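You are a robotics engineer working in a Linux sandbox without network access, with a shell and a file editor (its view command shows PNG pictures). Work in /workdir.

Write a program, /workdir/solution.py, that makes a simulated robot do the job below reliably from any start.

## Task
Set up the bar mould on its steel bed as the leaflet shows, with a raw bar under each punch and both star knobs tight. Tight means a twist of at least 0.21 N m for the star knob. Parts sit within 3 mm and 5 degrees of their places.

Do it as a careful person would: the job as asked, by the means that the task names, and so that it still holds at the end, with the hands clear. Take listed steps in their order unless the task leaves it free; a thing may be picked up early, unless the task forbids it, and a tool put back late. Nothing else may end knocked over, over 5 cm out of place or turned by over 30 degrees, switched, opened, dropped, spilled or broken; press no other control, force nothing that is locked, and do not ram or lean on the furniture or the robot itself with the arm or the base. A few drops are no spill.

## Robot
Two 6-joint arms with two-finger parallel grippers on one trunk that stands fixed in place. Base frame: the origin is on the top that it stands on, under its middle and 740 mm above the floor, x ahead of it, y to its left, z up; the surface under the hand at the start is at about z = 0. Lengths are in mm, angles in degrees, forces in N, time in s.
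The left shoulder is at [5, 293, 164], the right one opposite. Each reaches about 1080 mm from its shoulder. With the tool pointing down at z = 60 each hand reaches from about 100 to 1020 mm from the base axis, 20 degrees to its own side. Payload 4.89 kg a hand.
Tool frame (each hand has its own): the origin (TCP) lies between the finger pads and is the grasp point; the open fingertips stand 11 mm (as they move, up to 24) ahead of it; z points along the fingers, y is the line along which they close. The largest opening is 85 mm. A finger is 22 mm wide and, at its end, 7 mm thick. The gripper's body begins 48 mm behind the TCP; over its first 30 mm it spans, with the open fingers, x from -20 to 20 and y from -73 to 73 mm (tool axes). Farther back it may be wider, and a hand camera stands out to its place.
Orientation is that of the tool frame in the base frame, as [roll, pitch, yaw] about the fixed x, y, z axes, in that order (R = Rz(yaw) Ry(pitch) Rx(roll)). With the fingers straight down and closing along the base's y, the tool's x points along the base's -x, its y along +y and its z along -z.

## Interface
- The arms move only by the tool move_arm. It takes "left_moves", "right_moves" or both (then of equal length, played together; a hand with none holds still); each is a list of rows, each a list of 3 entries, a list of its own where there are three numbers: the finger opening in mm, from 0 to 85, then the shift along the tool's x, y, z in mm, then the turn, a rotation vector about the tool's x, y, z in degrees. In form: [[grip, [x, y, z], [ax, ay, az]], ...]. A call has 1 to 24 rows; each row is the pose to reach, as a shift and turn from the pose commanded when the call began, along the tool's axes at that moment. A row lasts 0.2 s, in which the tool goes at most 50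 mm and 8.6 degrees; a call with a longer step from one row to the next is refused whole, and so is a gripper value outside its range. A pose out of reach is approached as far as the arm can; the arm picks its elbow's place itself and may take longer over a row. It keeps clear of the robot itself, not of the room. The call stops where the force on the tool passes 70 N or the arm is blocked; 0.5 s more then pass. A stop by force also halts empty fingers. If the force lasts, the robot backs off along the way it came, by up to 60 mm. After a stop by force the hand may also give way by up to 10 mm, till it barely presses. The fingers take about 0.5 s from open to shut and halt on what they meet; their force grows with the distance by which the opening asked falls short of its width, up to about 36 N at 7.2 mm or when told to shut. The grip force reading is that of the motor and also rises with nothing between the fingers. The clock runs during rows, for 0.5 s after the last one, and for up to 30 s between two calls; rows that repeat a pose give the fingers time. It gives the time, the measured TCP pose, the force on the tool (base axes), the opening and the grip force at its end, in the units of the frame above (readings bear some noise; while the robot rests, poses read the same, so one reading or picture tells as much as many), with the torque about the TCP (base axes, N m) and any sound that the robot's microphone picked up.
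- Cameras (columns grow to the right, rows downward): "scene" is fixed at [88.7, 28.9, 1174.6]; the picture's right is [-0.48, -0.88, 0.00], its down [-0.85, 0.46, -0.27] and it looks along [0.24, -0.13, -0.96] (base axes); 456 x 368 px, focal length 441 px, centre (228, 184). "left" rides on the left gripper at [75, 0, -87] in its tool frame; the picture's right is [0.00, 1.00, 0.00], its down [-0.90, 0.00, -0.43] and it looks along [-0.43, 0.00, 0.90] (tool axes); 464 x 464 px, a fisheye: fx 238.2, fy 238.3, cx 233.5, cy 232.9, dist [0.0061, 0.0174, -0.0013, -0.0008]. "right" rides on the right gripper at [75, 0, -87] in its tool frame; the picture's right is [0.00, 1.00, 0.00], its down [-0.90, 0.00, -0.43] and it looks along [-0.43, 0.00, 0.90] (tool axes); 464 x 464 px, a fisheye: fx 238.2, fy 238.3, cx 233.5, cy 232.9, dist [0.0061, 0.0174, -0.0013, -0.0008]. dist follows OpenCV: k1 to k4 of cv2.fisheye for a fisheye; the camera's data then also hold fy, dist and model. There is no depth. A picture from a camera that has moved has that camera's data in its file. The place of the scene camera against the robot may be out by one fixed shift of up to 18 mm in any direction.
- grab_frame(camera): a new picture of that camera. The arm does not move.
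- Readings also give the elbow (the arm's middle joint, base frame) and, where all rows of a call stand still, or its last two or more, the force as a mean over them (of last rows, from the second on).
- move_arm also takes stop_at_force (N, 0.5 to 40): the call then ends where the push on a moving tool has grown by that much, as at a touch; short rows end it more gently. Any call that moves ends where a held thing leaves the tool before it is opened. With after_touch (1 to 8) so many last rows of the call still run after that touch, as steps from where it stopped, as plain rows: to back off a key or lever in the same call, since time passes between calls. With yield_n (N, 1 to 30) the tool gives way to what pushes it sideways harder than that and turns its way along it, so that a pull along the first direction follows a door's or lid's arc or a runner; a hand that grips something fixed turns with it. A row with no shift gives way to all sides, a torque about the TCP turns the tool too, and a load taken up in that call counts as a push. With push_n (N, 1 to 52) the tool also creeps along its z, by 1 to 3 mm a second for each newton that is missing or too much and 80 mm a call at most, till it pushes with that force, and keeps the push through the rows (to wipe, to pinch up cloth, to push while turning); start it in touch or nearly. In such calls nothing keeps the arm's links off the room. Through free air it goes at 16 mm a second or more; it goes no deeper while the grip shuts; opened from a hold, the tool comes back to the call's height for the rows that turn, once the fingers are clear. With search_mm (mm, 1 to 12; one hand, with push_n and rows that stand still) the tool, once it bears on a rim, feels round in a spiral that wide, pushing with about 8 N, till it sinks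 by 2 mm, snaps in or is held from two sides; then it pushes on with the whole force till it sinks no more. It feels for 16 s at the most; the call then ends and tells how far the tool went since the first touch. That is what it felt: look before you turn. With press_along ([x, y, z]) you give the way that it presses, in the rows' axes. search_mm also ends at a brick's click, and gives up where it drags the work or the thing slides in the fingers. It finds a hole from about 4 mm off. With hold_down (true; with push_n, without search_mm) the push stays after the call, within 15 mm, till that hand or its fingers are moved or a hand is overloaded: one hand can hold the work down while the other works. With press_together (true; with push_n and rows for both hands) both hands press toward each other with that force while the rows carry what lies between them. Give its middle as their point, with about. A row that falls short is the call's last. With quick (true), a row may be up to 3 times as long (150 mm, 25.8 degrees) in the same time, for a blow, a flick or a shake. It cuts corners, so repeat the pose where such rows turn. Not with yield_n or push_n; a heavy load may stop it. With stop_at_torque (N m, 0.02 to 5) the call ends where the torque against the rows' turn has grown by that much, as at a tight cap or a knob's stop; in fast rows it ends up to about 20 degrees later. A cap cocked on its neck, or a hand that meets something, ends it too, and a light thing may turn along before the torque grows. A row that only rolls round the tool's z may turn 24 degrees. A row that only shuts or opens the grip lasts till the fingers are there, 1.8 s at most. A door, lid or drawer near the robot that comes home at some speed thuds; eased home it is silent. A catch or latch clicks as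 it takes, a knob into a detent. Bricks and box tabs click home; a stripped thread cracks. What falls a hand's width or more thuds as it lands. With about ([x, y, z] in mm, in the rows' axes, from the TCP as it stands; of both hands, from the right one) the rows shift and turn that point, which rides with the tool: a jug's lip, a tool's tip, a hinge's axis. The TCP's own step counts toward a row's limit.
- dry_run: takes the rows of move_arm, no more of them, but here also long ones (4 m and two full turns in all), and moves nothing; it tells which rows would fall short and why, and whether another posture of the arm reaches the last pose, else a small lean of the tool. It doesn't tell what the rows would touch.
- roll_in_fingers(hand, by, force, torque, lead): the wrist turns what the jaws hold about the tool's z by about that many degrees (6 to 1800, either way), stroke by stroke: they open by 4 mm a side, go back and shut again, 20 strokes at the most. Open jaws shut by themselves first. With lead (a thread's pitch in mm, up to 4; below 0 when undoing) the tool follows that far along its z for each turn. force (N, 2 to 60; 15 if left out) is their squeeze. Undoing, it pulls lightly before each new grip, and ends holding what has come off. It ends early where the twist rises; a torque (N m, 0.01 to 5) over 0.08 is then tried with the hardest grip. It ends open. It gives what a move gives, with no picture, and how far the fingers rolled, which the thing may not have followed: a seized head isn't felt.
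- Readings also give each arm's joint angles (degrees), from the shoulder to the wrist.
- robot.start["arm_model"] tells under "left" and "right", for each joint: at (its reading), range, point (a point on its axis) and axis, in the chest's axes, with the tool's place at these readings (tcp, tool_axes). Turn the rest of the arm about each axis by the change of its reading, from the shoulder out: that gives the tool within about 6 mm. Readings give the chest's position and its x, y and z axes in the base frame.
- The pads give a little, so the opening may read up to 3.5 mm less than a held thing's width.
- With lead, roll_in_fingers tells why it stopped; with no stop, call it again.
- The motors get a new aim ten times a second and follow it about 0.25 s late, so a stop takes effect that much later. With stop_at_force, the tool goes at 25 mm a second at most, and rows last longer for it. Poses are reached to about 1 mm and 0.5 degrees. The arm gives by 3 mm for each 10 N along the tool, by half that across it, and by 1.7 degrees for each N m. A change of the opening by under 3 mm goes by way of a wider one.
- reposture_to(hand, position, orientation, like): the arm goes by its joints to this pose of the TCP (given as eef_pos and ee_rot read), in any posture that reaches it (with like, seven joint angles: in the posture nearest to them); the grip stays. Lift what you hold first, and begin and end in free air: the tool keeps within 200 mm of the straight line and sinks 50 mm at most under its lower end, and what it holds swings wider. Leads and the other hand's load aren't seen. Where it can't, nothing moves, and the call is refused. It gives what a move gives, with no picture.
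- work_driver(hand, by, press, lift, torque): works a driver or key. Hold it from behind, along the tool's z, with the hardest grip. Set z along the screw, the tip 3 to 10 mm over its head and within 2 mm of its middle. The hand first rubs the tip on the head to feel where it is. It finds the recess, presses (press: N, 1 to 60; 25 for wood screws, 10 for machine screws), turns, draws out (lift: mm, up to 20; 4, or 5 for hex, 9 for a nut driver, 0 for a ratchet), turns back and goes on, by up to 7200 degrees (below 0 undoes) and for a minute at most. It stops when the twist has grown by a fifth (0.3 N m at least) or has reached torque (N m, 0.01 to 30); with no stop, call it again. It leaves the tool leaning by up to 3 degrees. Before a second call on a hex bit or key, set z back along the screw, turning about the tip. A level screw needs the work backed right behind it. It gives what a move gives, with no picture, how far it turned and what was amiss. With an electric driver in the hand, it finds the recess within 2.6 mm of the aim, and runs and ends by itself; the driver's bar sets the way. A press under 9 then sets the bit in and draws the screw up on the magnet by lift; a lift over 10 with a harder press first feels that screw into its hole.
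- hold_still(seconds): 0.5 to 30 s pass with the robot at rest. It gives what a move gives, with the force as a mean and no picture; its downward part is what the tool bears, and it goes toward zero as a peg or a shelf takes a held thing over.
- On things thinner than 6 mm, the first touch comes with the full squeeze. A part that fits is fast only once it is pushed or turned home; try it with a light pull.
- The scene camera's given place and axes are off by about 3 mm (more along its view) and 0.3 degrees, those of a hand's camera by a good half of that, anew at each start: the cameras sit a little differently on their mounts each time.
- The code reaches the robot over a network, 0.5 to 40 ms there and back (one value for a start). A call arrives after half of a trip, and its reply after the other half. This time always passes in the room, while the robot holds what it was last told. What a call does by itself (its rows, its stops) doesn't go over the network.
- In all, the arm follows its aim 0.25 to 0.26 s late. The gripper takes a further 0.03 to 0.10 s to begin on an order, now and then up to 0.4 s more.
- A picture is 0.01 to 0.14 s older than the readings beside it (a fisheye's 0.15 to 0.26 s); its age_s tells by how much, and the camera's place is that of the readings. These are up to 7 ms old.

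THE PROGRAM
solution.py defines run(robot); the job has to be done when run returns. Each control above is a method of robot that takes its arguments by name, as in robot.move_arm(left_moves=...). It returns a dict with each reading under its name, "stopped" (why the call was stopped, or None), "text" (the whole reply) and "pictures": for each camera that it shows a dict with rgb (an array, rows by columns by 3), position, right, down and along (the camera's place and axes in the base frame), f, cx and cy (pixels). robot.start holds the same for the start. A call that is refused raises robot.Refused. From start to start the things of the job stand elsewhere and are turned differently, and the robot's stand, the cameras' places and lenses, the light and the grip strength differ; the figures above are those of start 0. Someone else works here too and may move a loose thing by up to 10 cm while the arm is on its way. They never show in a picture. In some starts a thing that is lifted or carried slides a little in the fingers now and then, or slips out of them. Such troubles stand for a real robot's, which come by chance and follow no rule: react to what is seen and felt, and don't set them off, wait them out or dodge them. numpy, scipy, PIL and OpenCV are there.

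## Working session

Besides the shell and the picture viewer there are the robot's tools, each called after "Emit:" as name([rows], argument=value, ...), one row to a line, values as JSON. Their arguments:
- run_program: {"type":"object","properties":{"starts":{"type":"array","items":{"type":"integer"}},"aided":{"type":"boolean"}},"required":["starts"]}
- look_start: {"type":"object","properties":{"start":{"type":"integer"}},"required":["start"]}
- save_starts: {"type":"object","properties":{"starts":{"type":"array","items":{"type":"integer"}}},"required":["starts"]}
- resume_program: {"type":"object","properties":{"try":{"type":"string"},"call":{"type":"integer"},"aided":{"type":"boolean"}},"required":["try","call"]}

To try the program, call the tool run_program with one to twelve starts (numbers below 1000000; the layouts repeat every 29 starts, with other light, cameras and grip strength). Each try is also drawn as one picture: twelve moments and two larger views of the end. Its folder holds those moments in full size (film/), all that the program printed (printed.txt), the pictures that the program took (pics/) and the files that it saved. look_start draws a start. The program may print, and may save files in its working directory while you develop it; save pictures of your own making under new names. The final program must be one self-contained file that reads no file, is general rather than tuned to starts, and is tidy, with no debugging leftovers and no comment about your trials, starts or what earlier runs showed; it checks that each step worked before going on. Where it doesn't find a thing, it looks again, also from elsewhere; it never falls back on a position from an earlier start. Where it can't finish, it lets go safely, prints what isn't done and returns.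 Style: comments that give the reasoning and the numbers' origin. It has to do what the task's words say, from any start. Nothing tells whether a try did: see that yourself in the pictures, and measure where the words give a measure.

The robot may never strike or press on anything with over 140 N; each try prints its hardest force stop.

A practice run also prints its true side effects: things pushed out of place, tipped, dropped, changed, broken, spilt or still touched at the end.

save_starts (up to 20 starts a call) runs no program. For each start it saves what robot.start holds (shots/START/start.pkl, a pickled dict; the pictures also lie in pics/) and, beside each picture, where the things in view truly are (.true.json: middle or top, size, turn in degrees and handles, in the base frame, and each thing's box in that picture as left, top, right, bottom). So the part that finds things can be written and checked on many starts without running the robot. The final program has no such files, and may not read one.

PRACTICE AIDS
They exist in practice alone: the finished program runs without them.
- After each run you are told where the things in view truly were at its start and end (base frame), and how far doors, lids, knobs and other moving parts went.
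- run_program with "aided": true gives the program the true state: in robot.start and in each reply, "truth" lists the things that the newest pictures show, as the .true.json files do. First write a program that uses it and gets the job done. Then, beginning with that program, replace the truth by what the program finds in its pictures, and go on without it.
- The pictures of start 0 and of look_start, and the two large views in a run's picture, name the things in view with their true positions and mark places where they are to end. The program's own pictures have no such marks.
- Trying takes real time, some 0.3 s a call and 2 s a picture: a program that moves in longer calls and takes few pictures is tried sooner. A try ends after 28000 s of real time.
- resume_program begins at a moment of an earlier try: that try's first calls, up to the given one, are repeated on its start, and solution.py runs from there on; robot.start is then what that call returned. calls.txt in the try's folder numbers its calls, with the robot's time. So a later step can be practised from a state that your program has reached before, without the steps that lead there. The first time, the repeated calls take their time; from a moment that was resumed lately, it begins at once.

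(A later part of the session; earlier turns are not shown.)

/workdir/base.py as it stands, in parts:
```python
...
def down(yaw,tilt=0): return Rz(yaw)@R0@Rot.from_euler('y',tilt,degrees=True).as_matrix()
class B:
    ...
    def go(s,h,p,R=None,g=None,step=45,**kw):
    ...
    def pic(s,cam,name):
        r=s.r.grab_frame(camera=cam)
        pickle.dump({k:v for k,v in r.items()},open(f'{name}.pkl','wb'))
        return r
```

```bash
cd /workdir; cat > ex.py <<'E'
def run(robot):
    b=B(robot)
    print([m for m in dir(robot) if not m.startswith('_')])
    r=b.go('left',[430,-40,330],down(0))
    print(r['text'], r.keys(), r['pictures'].keys())
    r=b.pic('left','a0'); print(r['text'], r.keys())
    b.go('left',[590,-80,280],down(0,-30)); b.pic('left','a1')
    k=2
    for y in (50,-80,-200):
        for (x,z) in ((640,240),(600,180),(565,120)):
            r=b.go('left',[x,y,z],down(0,-30)); print(r['stopped'],r['left_eef_pos']); b.pic('left',f'a{k}'); k+=1
    b.go('left',[430,-40,330],down(0))
E
cat base.py ex.py > solution.py
```

```text
(no output)
```

Emit:
run_program(starts=[0], aided=true)

```text
start 0: the program ran to its end; ended at 16 s after 23 calls; force stops 0; side effects: none; picture: runs/004_start0/film.png
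truly, at the start (base frame, mm): steel mould bed middle [419.0, -41.0, 41.0], turned -88.0 degrees; slotted end block middle [113.0, 47.0, 15.0], turned 30.0 degrees; slotted end block middle [225.0, 243.0, 15.0], turned -15.0 degrees; brass divider middle [384.0, 241.0, 23.0], turned -94.0 degrees; brass divider middle [422.0, 238.0, 23.0], turned -94.0 degrees; brass divider middle [460.0, 236.0, 23.0], turned -94.0 degrees; thick side wall middle [498.0, 233.0, 23.0], turned -94.0 degrees; thick side wall middle [536.0, 231.0, 23.0], turned -94.0 degrees; raw paste bar middle [142.0, -272.0, 6.0], turned -31.0 degrees; wooden punch middle [402.0, -298.0, 16.0], turned -89.0 degrees; raw paste bar middle [253.0, -312.0, 6.0], turned 88.0 degrees; wooden punch middle [436.0, -284.0, 16.0], turned -90.0 degrees; raw paste bar middle [310.0, -279.0, 6.0], turned 87.0 degrees; wooden punch middle [505.0, -259.0, 16.0], turned -97.0 degrees; raw paste bar middle [357.0, -258.0, 6.0], turned 91.0 degrees; wooden punch middle [674.0, -352.0, 16.0], turned 42.0 degrees
truly, at the end (base frame, mm): steel mould bed middle [419.0, -41.0, 41.0], turned -88.0 degrees; slotted end block middle [113.0, 47.0, 15.0], turned 30.0 degrees; slotted end block middle [225.0, 243.0, 15.0], turned -15.0 degrees; brass divider middle [384.0, 241.0, 23.0], turned -94.0 degrees; brass divider middle [422.0, 238.0, 23.0], turned -94.0 degrees; brass divider middle [460.0, 236.0, 23.0], turned -94.0 degrees; thick side wall middle [498.0, 233.0, 23.0], turned -94.0 degrees; thick side wall middle [536.0, 231.0, 23.0], turned -94.0 degrees; raw paste bar middle [142.0, -272.0, 6.0], turned -31.0 degrees; wooden punch middle [402.0, -298.0, 16.0], turned -89.0 degrees; raw paste bar middle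 [253.0, -312.0, 6.0], turned 88.0 degrees; wooden punch middle [436.0, -284.0, 16.0], turned -90.0 degrees; raw paste bar middle [310.0, -279.0, 6.0], turned 87.0 degrees; wooden punch middle [505.0, -259.0, 16.0], turned -97.0 degrees; raw paste bar middle [357.0, -258.0, 6.0], turned 91.0 degrees; wooden punch middle [674.0, -352.0, 16.0], turned 42.0 degrees
['Refused', 'start']
clock: 2.1
left_eef_pos: [430.1, -39.6, 331.4]
left_ee_rot: [180.0, 0.0, 180.0]
left_force: [0.3, -1.3, -0.6]
left_moment: [0.01, -0.02, 0.03]
left_width: 85.3
left_grip_force: 0.1
left_joint angles: [38.0, 11.2, 0.0, 79.9, 91.2, 90.0, 38.0]
left_elbow: [121.4, 364.5, 582.1]
right_eef_pos: [478.1, -433.8, 362.7]
right_ee_rot: [180.0, 0.0, 180.0]
right_force: [-0.4, 0.5, -0.6]
right_moment: [0.02, -0.02, -0.01]
right_width: 85.2
right_grip_force: 0.0
right_joint angles: [-20.6, -12.9, 0.0, 99.0, 86.2, 90.0, -20.6]
right_elbow: [-27.1, -382.2, 575.0]
left joints allow a turn about the tool's z of: [210.0, -130.0]
chest position: [0.1, 0.1, 164.0]
chest axes: [[1.0, 0.0, 0.0], [0.0, 1.0, 0.0], [0.0, 0.0, 1.0]] dict_keys(['stopped', 'text', 'clock', 'left_eef_pos', 'left_ee_rot', 'left_force', 'left_moment', 'left_width', 'left_grip_force', 'left_joint angles', 'left_elbow', 'right_eef_pos', 'right_ee_rot', 'right_force', 'right_moment', 'right_width', 'right_grip_force', 'right_joint angles', 'right_elbow', "left joints allow a turn about the tool's z of", 'chest position', 'chest axes', 'truth', 'pictures']) dict_keys([])
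taken dict_keys(['stopped', 'text', 'taken', 'truth', 'pictures'])
None [641.2, 51.1, 240.0]
None [600.2, 49.7, 180.4]
None [564.7, 49.5, 119.5]
None [640.0, -81.5, 239.4]
None [599.8, -79.8, 180.7]
None [565.3, -79.4, 119.7]
None [639.5, -199.9, 241.0]
None [600.6, -199.8, 180.3]
None [564.4, -199.7, 119.4]
```

```bash
cd /workdir; ls runs/004_start0 runs/004_start0/*/; cat runs/004_start0/calls.txt | head; python3 -c "
import cv2, numpy as np, pickle
ims=[pickle.load(open(f'runs/004_start0/a{k}.pkl','rb'))['pictures']['left']['rgb'][::-1,::-1,::-1] for k in range(11)]
ims.append(ims[0]*0)
cv2.imwrite('v/m.png', np.vstack([np.hstack(ims[r*4:r*4+4]) for r in range(3)]))
print(pickle.load(open(f'runs/004_start0/a0.pkl','rb'))['truth'])
"
```

```text
runs/004_start0:
a0.pkl
a1.pkl
a10.pkl
a2.pkl
a3.pkl
a4.pkl
a5.pkl
a6.pkl
a7.pkl
a8.pkl
a9.pkl
calls.txt
film
film.png
pics
printed.txt
solution.py

runs/004_start0/film/:
00_0s.png
01_0s.png
02_6s.png
03_6s.png
04_6s.png
05_11s.png
06_11s.png
07_16s.png
08_16s.png
09_16s.png
10_16s.png
11_16s.png

runs/004_start0/pics/:
000_left.json
000_left.png
000_right.json
000_right.png
000_scene.json
000_scene.png
002_left.json
002_left.png
004_left.json
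004_left.png
007_left.json
007_left.png
009_left.json
009_left.png
011_left.json
011_left.png
013_left.json
013_left.png
015_left.json
015_left.png
018_left.json
018_left.png
020_left.json
020_left.png
022_left.json
022_left.png
024_left.json
024_left.png
1 2.1 s move_arm
2 2.1 s grab_frame
3 4.2 s move_arm
4 4.2 s grab_frame
5 5.5 s move_arm
6 5.5 s grab_frame
7 6.5 s move_arm
8 6.5 s grab_frame
9 7.4 s move_arm
10 7.4 s grab_frame
[{'name': 'steel mould bed', 'centre': [419.0, -41.0, 41.0], 'size': [230.0, 180.0, 82.0], 'yaw': -88.0, 'tilt': 0, 'foot_top_z': [0.0, 82.0]}, {'name': 'slotted end block', 'centre': [113.0, 47.0, 15.0], 'size': [24.0, 128.0, 30.0], 'yaw': 30.0, 'tilt': 0, 'foot_top_z': [0.0, 30.0]}, {'name': 'slotted end block', 'centre': [225.0, 243.0, 15.0], 'size': [24.0, 128.0, 30.0], 'yaw': -15.0, 'tilt': 0, 'foot_top_z': [0.0, 30.0]}, {'name': 'brass divider', 'centre': [384.0, 241.0, 23.0], 'size': [180.0, 4.0, 30.0], 'yaw': -94.0, 'tilt': 0, 'foot_top_z': [8.0, 38.0]}, {'name': 'brass divider', 'centre': [422.0, 238.0, 23.0], 'size': [180.0, 4.0, 30.0], 'yaw': -94.0, 'tilt': 0, 'foot_top_z': [8.0, 38.0]}, {'name': 'brass divider', 'centre': [460.0, 236.0, 23.0], 'size': [180.0, 4.0, 30.0], 'yaw': -94.0, 'tilt': 0, 'foot_top_z': [8.0, 38.0]}, {'name': 'thick side wall', 'centre': [498.0, 233.0, 23.0], 'size': [180.0, 8.0, 30.0], 'yaw': -94.0, 'tilt': 0, 'foot_top_z': [8.0, 38.0]}, {'name': 'thick side wall', 'centre': [536.0, 231.0, 23.0], 'size': [180.0, 8.0, 30.0], 'yaw': -94.0, 'tilt': 0, 'foot_top_z': [8.0, 38.0]}, {'name': 'raw paste bar', 'centre': [142.0, -272.0, 6.0], 'size': [162.0, 17.0, 12.0], 'yaw': -31.0, 'tilt': 0, 'foot_top_z': [0.0, 12.0]}, {'name': 'wooden punch', 'centre': [402.0, -298.0, 16.0], 'size': [165.0, 18.0, 32.0], 'yaw': -89.0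, 'tilt': 0, 'foot_top_z': [0.0, 32.0]}, {'name': 'raw paste bar', 'centre': [253.0, -312.0, 6.0], 'size': [162.0, 17.0, 12.0], 'yaw': 88.0, 'tilt': 0, 'foot_top_z': [0.0, 12.0]}, {'name': 'wooden punch', 'centre': [436.0, -284.0, 16.0], 'size': [165.0, 18.0, 32.0], 'yaw': -90.0, 'tilt': 0, 'foot_top_z': [0.0, 32.0]}, {'name': 'raw paste bar', 'centre': [310.0, -279.0, 6.0], 'size': [162.0, 17.0, 12.0], 'yaw': 87.0, 'tilt': 0, 'foot_top_z': [0.0, 12.0]}, {'name': 'wooden punch', 'centre': [505.0, -259.0, 16.0], 'size': [165.0, 18.0, 32.0], 'yaw': -97.0, 'tilt': 0, 'foot_top_z': [0.0, 32.0]}, {'name': 'raw paste bar', 'centre': [357.0, -258.0, 6.0], 'size': [162.0, 17.0, 12.0], 'yaw': 91.0, 'tilt': 0, 'foot_top_z': [0.0, 12.0]}, {'name': 'wooden punch', 'centre': [674.0, -352.0, 16.0], 'size': [165.0, 18.0, 32.0], 'yaw': 42.0, 'tilt': 0, 'foot_top_z': [0.0, 32.0]}]
```

View /workdir/v/m.png

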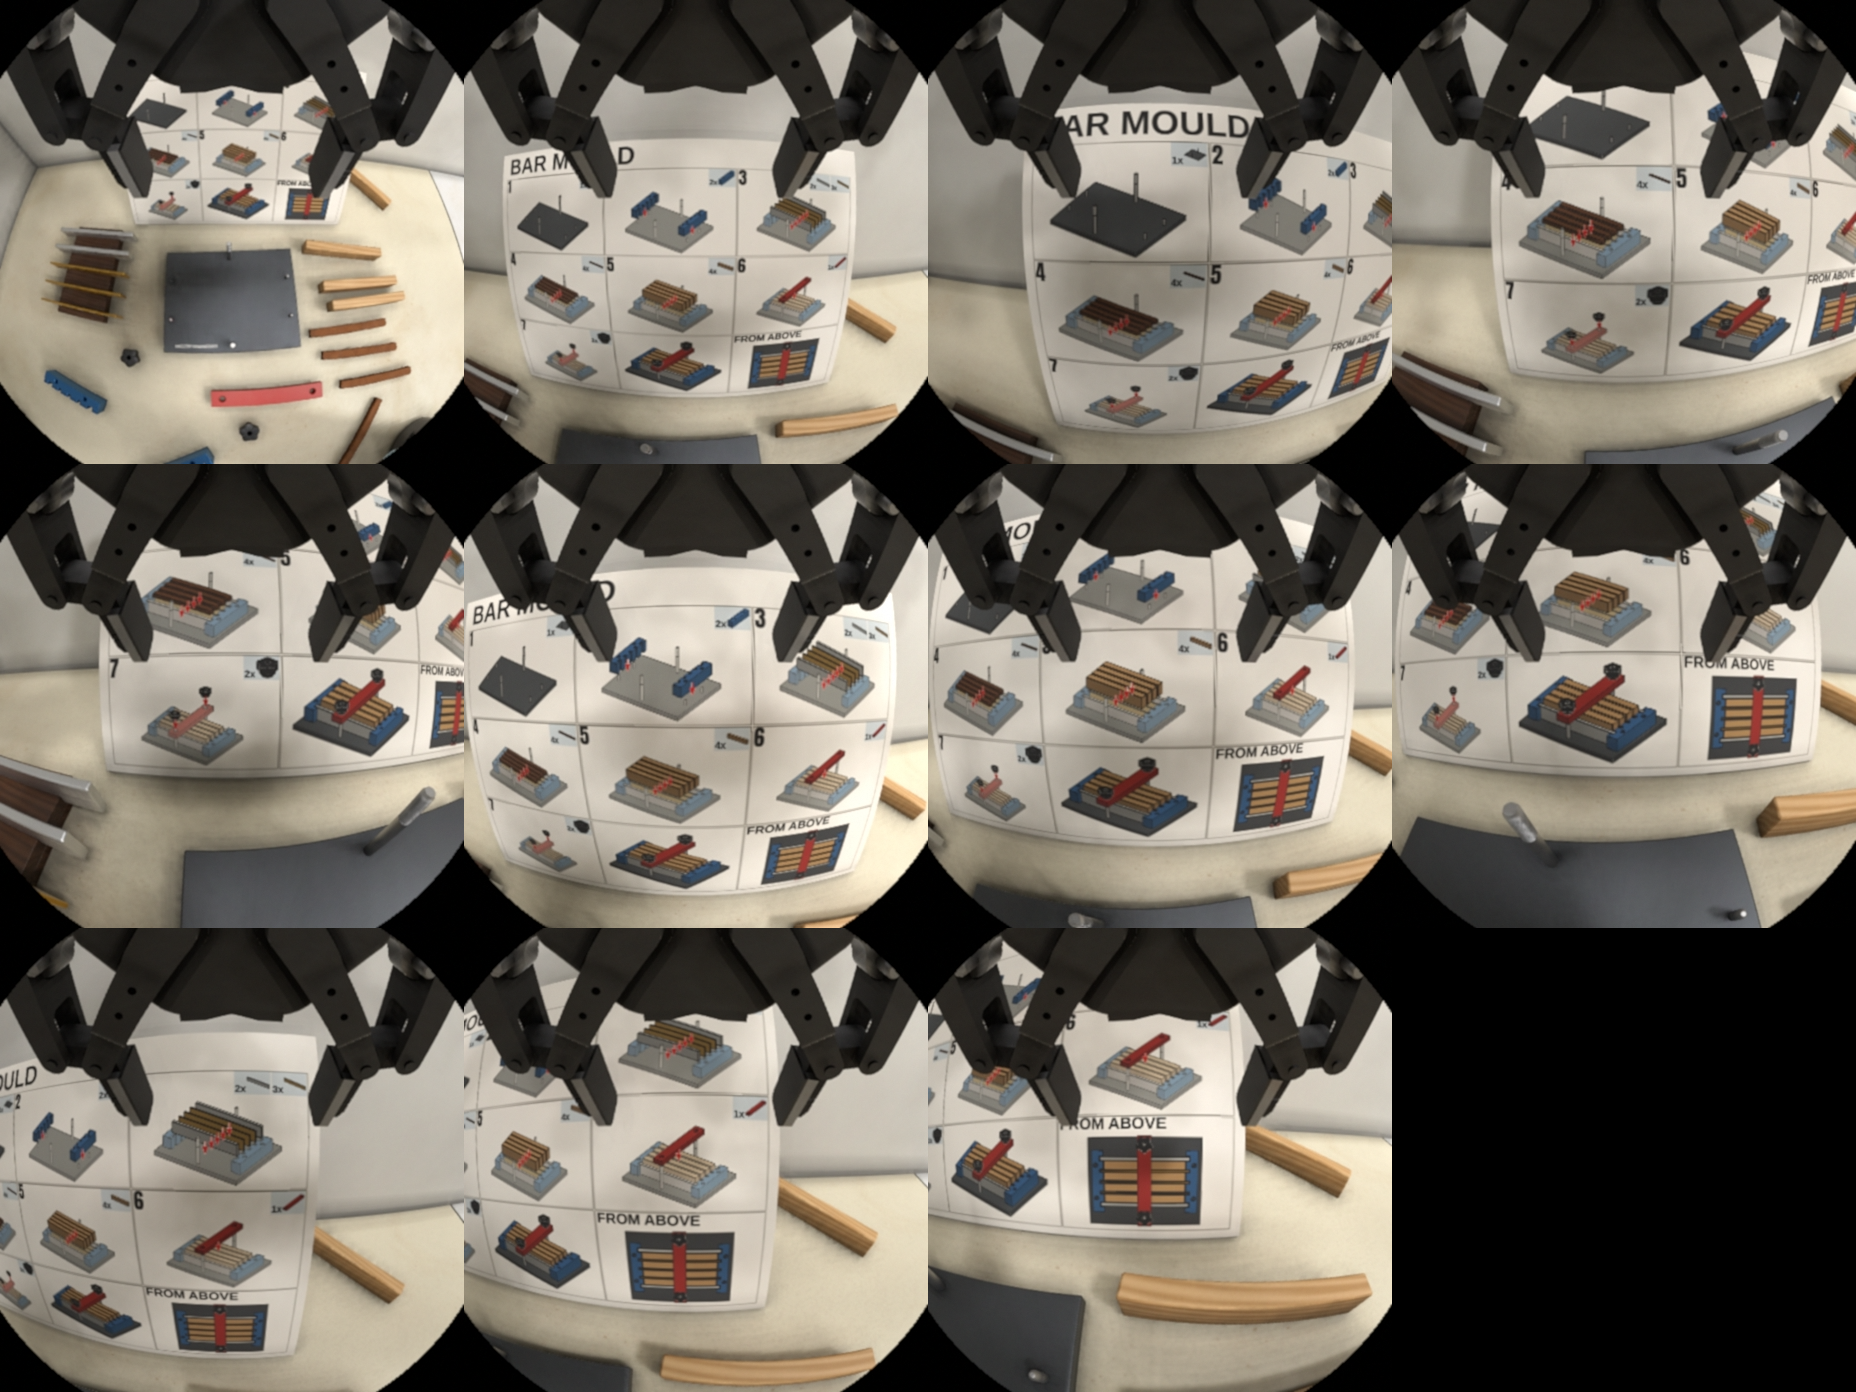

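```bash
cd /workdir; cat > ex.py <<'E'
def view(b,h,target,dist,yaw,name,tilt=25.5):
    R=down(yaw,tilt)
    ax=R@np.array([-0.43,0,0.903]); 
    cam=np.array(target,float)-ax*dist
    p=cam-R@np.array([75,0,-87.])
    r=b.go(h,p,R); print(name,r['stopped'],np.round(p),r[h+'_eef_pos'],r[h+'_joint angles'])
    b.r.hold_still(seconds=0.5)
    b.pic(h,name)
def run(robot):
    b=B(robot)
    b.go('left',[430,-40,330],down(0))
    view(b,'left',[440,-41,10],250,0,'b0')
    view(b,'left',[430,55,10],160,0,'b1')
    view(b,'left',[430,55,10],160,0,'b2',0)
    b.go('left',[430,55,200],down(0))
    view(b,'left',[350,-41,60],170,0,'b3',-15)
    b.go('left',[350,-41,200],down(0))
    view(b,'left',[345,-50,60],170,-90,'b4',-15)
    b.go('left',[350,50,200],down(0))
    view(b,'left',[235,243,30],140,0,'b5')
    view(b,'left',[235,243,30],150,0,'b6',-10)
    b.go('left',[250,200,200],down(-90))
    b.go('left',[250,200,200],down(-170))
    view(b,'left',[215,243,30],150,-170,'b7',-10)
    b.go('left',[250,200,200],down(-90))
    b.go('left',[350,200,200],down(0))
    view(b,'left',[480,235,30],200,0,'b8')
    view(b,'left',[460,235,30],200,-90,'b9',-15)
    b.go('left',[350,100,200],down(0))
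    view(b,'left',[325,140,20],140,0,'b10')
    view(b,'left',[325,140,20],150,0,'b11',-20)
    b.go('left',[350,100,200],down(0))
    view(b,'left',[260,-95,14],160,0,'b12')
    b.go('left',[400,300,300],down(0))
    view(b,'right',[340,-280,12],180,0,'b13')
    view(b,'right',[440,-280,32],180,0,'b14')
    view(b,'right',[400,-280,32],180,60,'b15',-10)
    b.go('right',[400,-300,300],down(0))
E
cat base.py ex.py > solution.py
```

```text
(no output)
```

Emit:
run_program(starts=[0], aided=true)

```text
start 0: the program ran to its end; ended at 71 s after 60 calls; force stops 0; side effects: none; picture: runs/005_start0/film.png
truly, at the start (base frame, mm): steel mould bed middle [419.0, -41.0, 41.0], turned -88.0 degrees; slotted end block middle [113.0, 47.0, 15.0], turned 30.0 degrees; slotted end block middle [225.0, 243.0, 15.0], turned -15.0 degrees; brass divider middle [384.0, 241.0, 23.0], turned -94.0 degrees; brass divider middle [422.0, 238.0, 23.0], turned -94.0 degrees; brass divider middle [460.0, 236.0, 23.0], turned -94.0 degrees; thick side wall middle [498.0, 233.0, 23.0], turned -94.0 degrees; thick side wall middle [536.0, 231.0, 23.0], turned -94.0 degrees; raw paste bar middle [142.0, -272.0, 6.0], turned -31.0 degrees; wooden punch middle [402.0, -298.0, 16.0], turned -89.0 degrees; raw paste bar middle [253.0, -312.0, 6.0], turned 88.0 degrees; wooden punch middle [436.0, -284.0, 16.0], turned -90.0 degrees; raw paste bar middle [310.0, -279.0, 6.0], turned 87.0 degrees; wooden punch middle [505.0, -259.0, 16.0], turned -97.0 degrees; raw paste bar middle [357.0, -258.0, 6.0], turned 91.0 degrees; wooden punch middle [674.0, -352.0, 16.0], turned 42.0 degrees
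truly, at the end (base frame, mm): steel mould bed middle [419.0, -41.0, 41.0], turned -88.0 degrees; slotted end block middle [113.0, 47.0, 15.0], turned 30.0 degrees; slotted end block middle [225.0, 243.0, 15.0], turned -15.0 degrees; brass divider middle [384.0, 241.0, 23.0], turned -94.0 degrees; brass divider middle [422.0, 238.0, 23.0], turned -94.0 degrees; brass divider middle [460.0, 236.0, 23.0], turned -94.0 degrees; thick side wall middle [498.0, 233.0, 23.0], turned -94.0 degrees; thick side wall middle [536.0, 231.0, 23.0], turned -94.0 degrees; raw paste bar middle [142.0, -272.0, 6.0], turned -31.0 degrees; wooden punch middle [402.0, -298.0, 16.0], turned -89.0 degrees; raw paste bar middle [253.0, -312.0, 6.0], turned 88.0 degrees; wooden punch middle [436.0, -284.0, 16.0], turned -90.0 degrees; raw paste bar middle [310.0, -279.0, 6.0], turned 87.0 degrees; wooden punch middle [505.0, -259.0, 16.0], turned -97.0 degrees; raw paste bar middle [357.0, -258.0, 6.0], turned 91.0 degrees; wooden punch middle [674.0, -352.0, 16.0], turned 42.0 degrees
b0 None [470. -41. 149.] [469.3, -40.9, 148.7] [30.7, 30.1, 0.0, 78.8, 86.6, 77.3, 28.1]
b1 None [460.  55.  59.] [461.0, 55.3, 59.9] [23.4, 27.3, 0.0, 97.5, 101.1, 80.0, 21.1]
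b2 None [436.  55.  67.] [435.9, 54.4, 67.8] [29.4, 16.0, 0.0, 116.1, 131.8, 90.1, 29.9]
b3 None [335. -41. 125.] [334.0, -41.1, 124.2] [50.1, 11.0, 0.0, 116.7, 137.5, 101.5, 48.9]
b4 None [345. -35. 125.] [345.1, -34.2, 124.1] [37.8, 8.1, 0.0, 120.2, 137.4, 78.1, -51.2]
b5 None [265. 243.  59.] [262.2, 243.3, 60.0] [7.5, -7.1, 0.0, 139.6, 107.1, 86.5, 7.0]
b6 None [237. 243.  80.] [239.0, 242.8, 80.0] [16.1, -36.3, 0.0, 157.8, 130.9, 93.1, 15.5]
b7 None [213. 243.  80.] [213.4, 242.3, 78.6] [9.7, -30.9, 0.0, 150.8, 110.6, 86.4, -160.2]
b8 None [510. 235. 119.] [510.2, 235.8, 118.1] [5.0, 18.7, 0.0, 99.9, 92.6, 87.6, 4.4]
b9 None [460. 270. 118.] [458.7, 269.2, 118.3] [-6.6, -4.2, 0.0, 130.8, 125.4, 75.2, -97.1]
b10 None [355. 140.  49.] [356.6, 139.9, 48.1] [19.0, 13.0, 0.0, 120.7, 109.4, 81.9, 17.2]
b11 None [318. 140.  69.] [317.6, 140.4, 69.7] [34.2, -2.6, 0.0, 147.6, 162.1, 101.4, 32.6]
b12 None [290. -95.  63.] [289.2, -95.0, 64.7] [44.5, 26.1, 0.0, 99.9, 107.2, 72.5, 41.3]
b13 None [ 370. -280.   81.] [370.5, -279.3, 81.4] [1.0, 3.0, 0.0, 125.8, 103.1, 89.6, 0.7]
b14 None [ 470. -280.  101.] [470.8, -280.0, 100.2] [0.7, 13.3, 0.0, 110.0, 98.1, 89.8, 1.0]
b15 None [ 392. -293.  106.] [392.3, -293.6, 106.6] [-8.4, -16.5, 0.0, 143.0, 130.3, 80.5, -68.2]
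```

```bash
cd /workdir; cat > vt.py <<'E'
import cv2, numpy as np, pickle, json, glob, os
def load(path):
    if path.endswith('.pkl'):
        return list(pickle.load(open(path,'rb'))['pictures'].values())[0]
    c=json.load(open(path[:-4]+'.json')); c={k:(np.array(v) if isinstance(v,list) else v) for k,v in c.items()}
    c['rgb']=cv2.imread(path)[:,:,::-1].copy(); return c
def proj(c,P):
    d=np.asarray(P,float)-c['position']
    x,y,z=d@c['right'],d@c['down'],d@c['along']
    if 'dist' not in c: return np.stack([c['cx']+c['f']*x/z,c['cy']+c['f']*y/z],-1)
    r=np.hypot(x,y)+1e-9; t=np.arctan2(r,z); k=c['dist']
    s=t*(1+k[0]*t**2+k[1]*t**4+k[2]*t**6+k[3]*t**8)/r
    return np.stack([c['cx']+c['f']*x*s,c['cy']+c['fy']*y*s],-1)
def ortho(c,ctr,yaw,z,w,h,res=0.25,grid=10):
    a=np.radians(yaw);u=np.array([np.cos(a),np.sin(a),0]);v=np.array([-np.sin(a),np.cos(a),0])
    X,Y=np.meshgrid(np.arange(-w/2,w/2,res),-np.arange(-h/2,h/2,res))
    P=np.array([ctr[0],ctr[1],z])+X[...,None]*u+Y[...,None]*v
    q=proj(c,P).astype(np.float32)
    im=cv2.remap(c['rgb'],q[...,0],q[...,1],cv2.INTER_CUBIC)[:,:,::-1].copy()
    if grid:
        for g in np.arange(-(w//2//grid)*grid,w/2,grid):
            x=int(round((g+w/2)/res)); cv2.line(im,(x,0),(x,8),(0,255,0)); cv2.putText(im,str(int(g)),(x-8,20),0,.35,(0,160,0))
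            for g2 in np.arange(-(h//2//grid)*grid,h/2,grid):
                y=int(round((h/2-g2)/res)); cv2.circle(im,(x,y),1,(0,255,0),-1)
        for g2 in np.arange(-(h//2//grid)*grid,h/2,grid):
            y=int(round((h/2-g2)/res)); cv2.putText(im,str(int(g2)),(0,y+4),0,.35,(0,160,0))
    return im
def mont(ims,n,out='v/m.png',s=1):
    ims=[cv2.resize(i,None,fx=s,fy=s,interpolation=cv2.INTER_CUBIC if s>1 else cv2.INTER_AREA) for i in ims]
    H=max(i.shape[0] for i in ims);W=max(i.shape[1] for i in ims)
    ims=[np.pad(i,((0,H-i.shape[0]),(0,W-i.shape[1]),(0,0))) for i in ims]
    while len(ims)%n: ims.append(ims[0]*0)
    cv2.imwrite(out,np.vstack([np.hstack(ims[r:r+n]) for r in range(0,len(ims),n)]))
E
python3 -c "
from vt import *
mont([load(f'runs/005_start0/b{k}.pkl')['rgb'][::-1,::-1,::-1] for k in range(16)],4)
"
```

```text
(no output)
```

View /workdir/v/m.png

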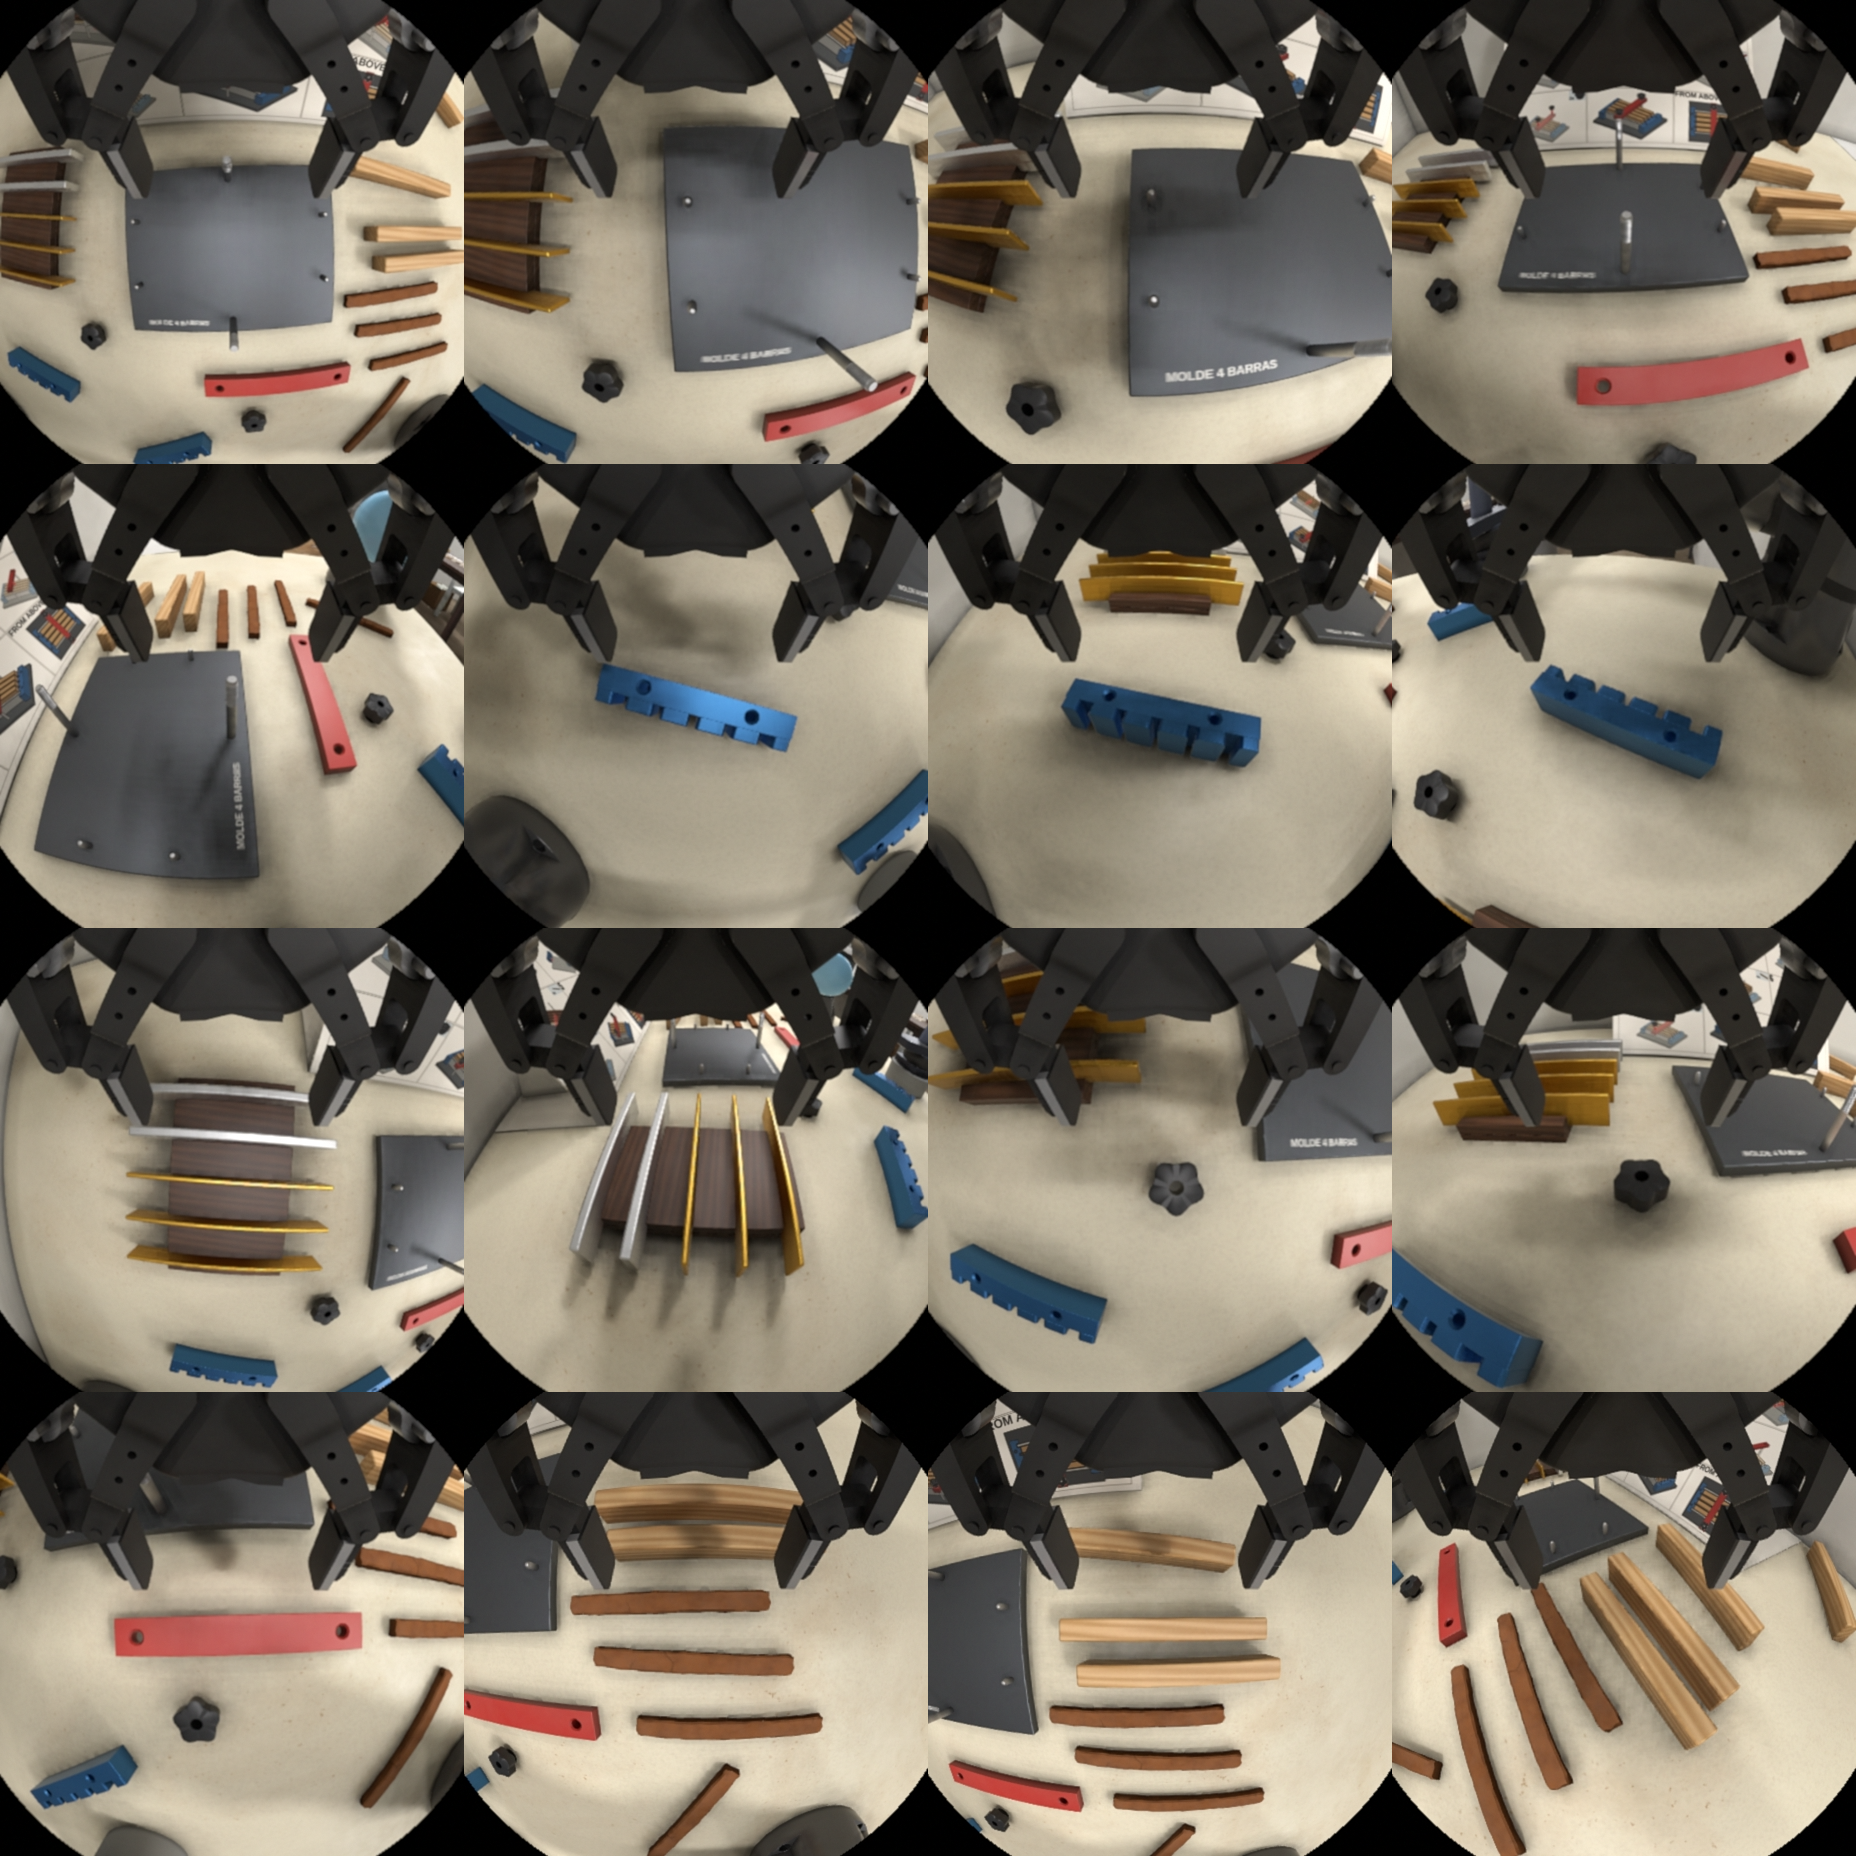

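```bash
cd /workdir; python3 -c "
from vt import *
L=lambda k:load(f'runs/005_start0/b{k}.pkl')
mont([ortho(L(5),(225,243),75,30,160,60,0.125),ortho(L(6),(225,243),75,30,160,60,0.125),ortho(L(7),(225,243),75,30,160,60,0.125)],1)
mont([ortho(L(k),(419,-41),-88,z,260,210,0.3) for k,z in((0,12),(1,12),(2,12),(4,12))],2,'v/m2.png')
"
```

```text
(no output)
```

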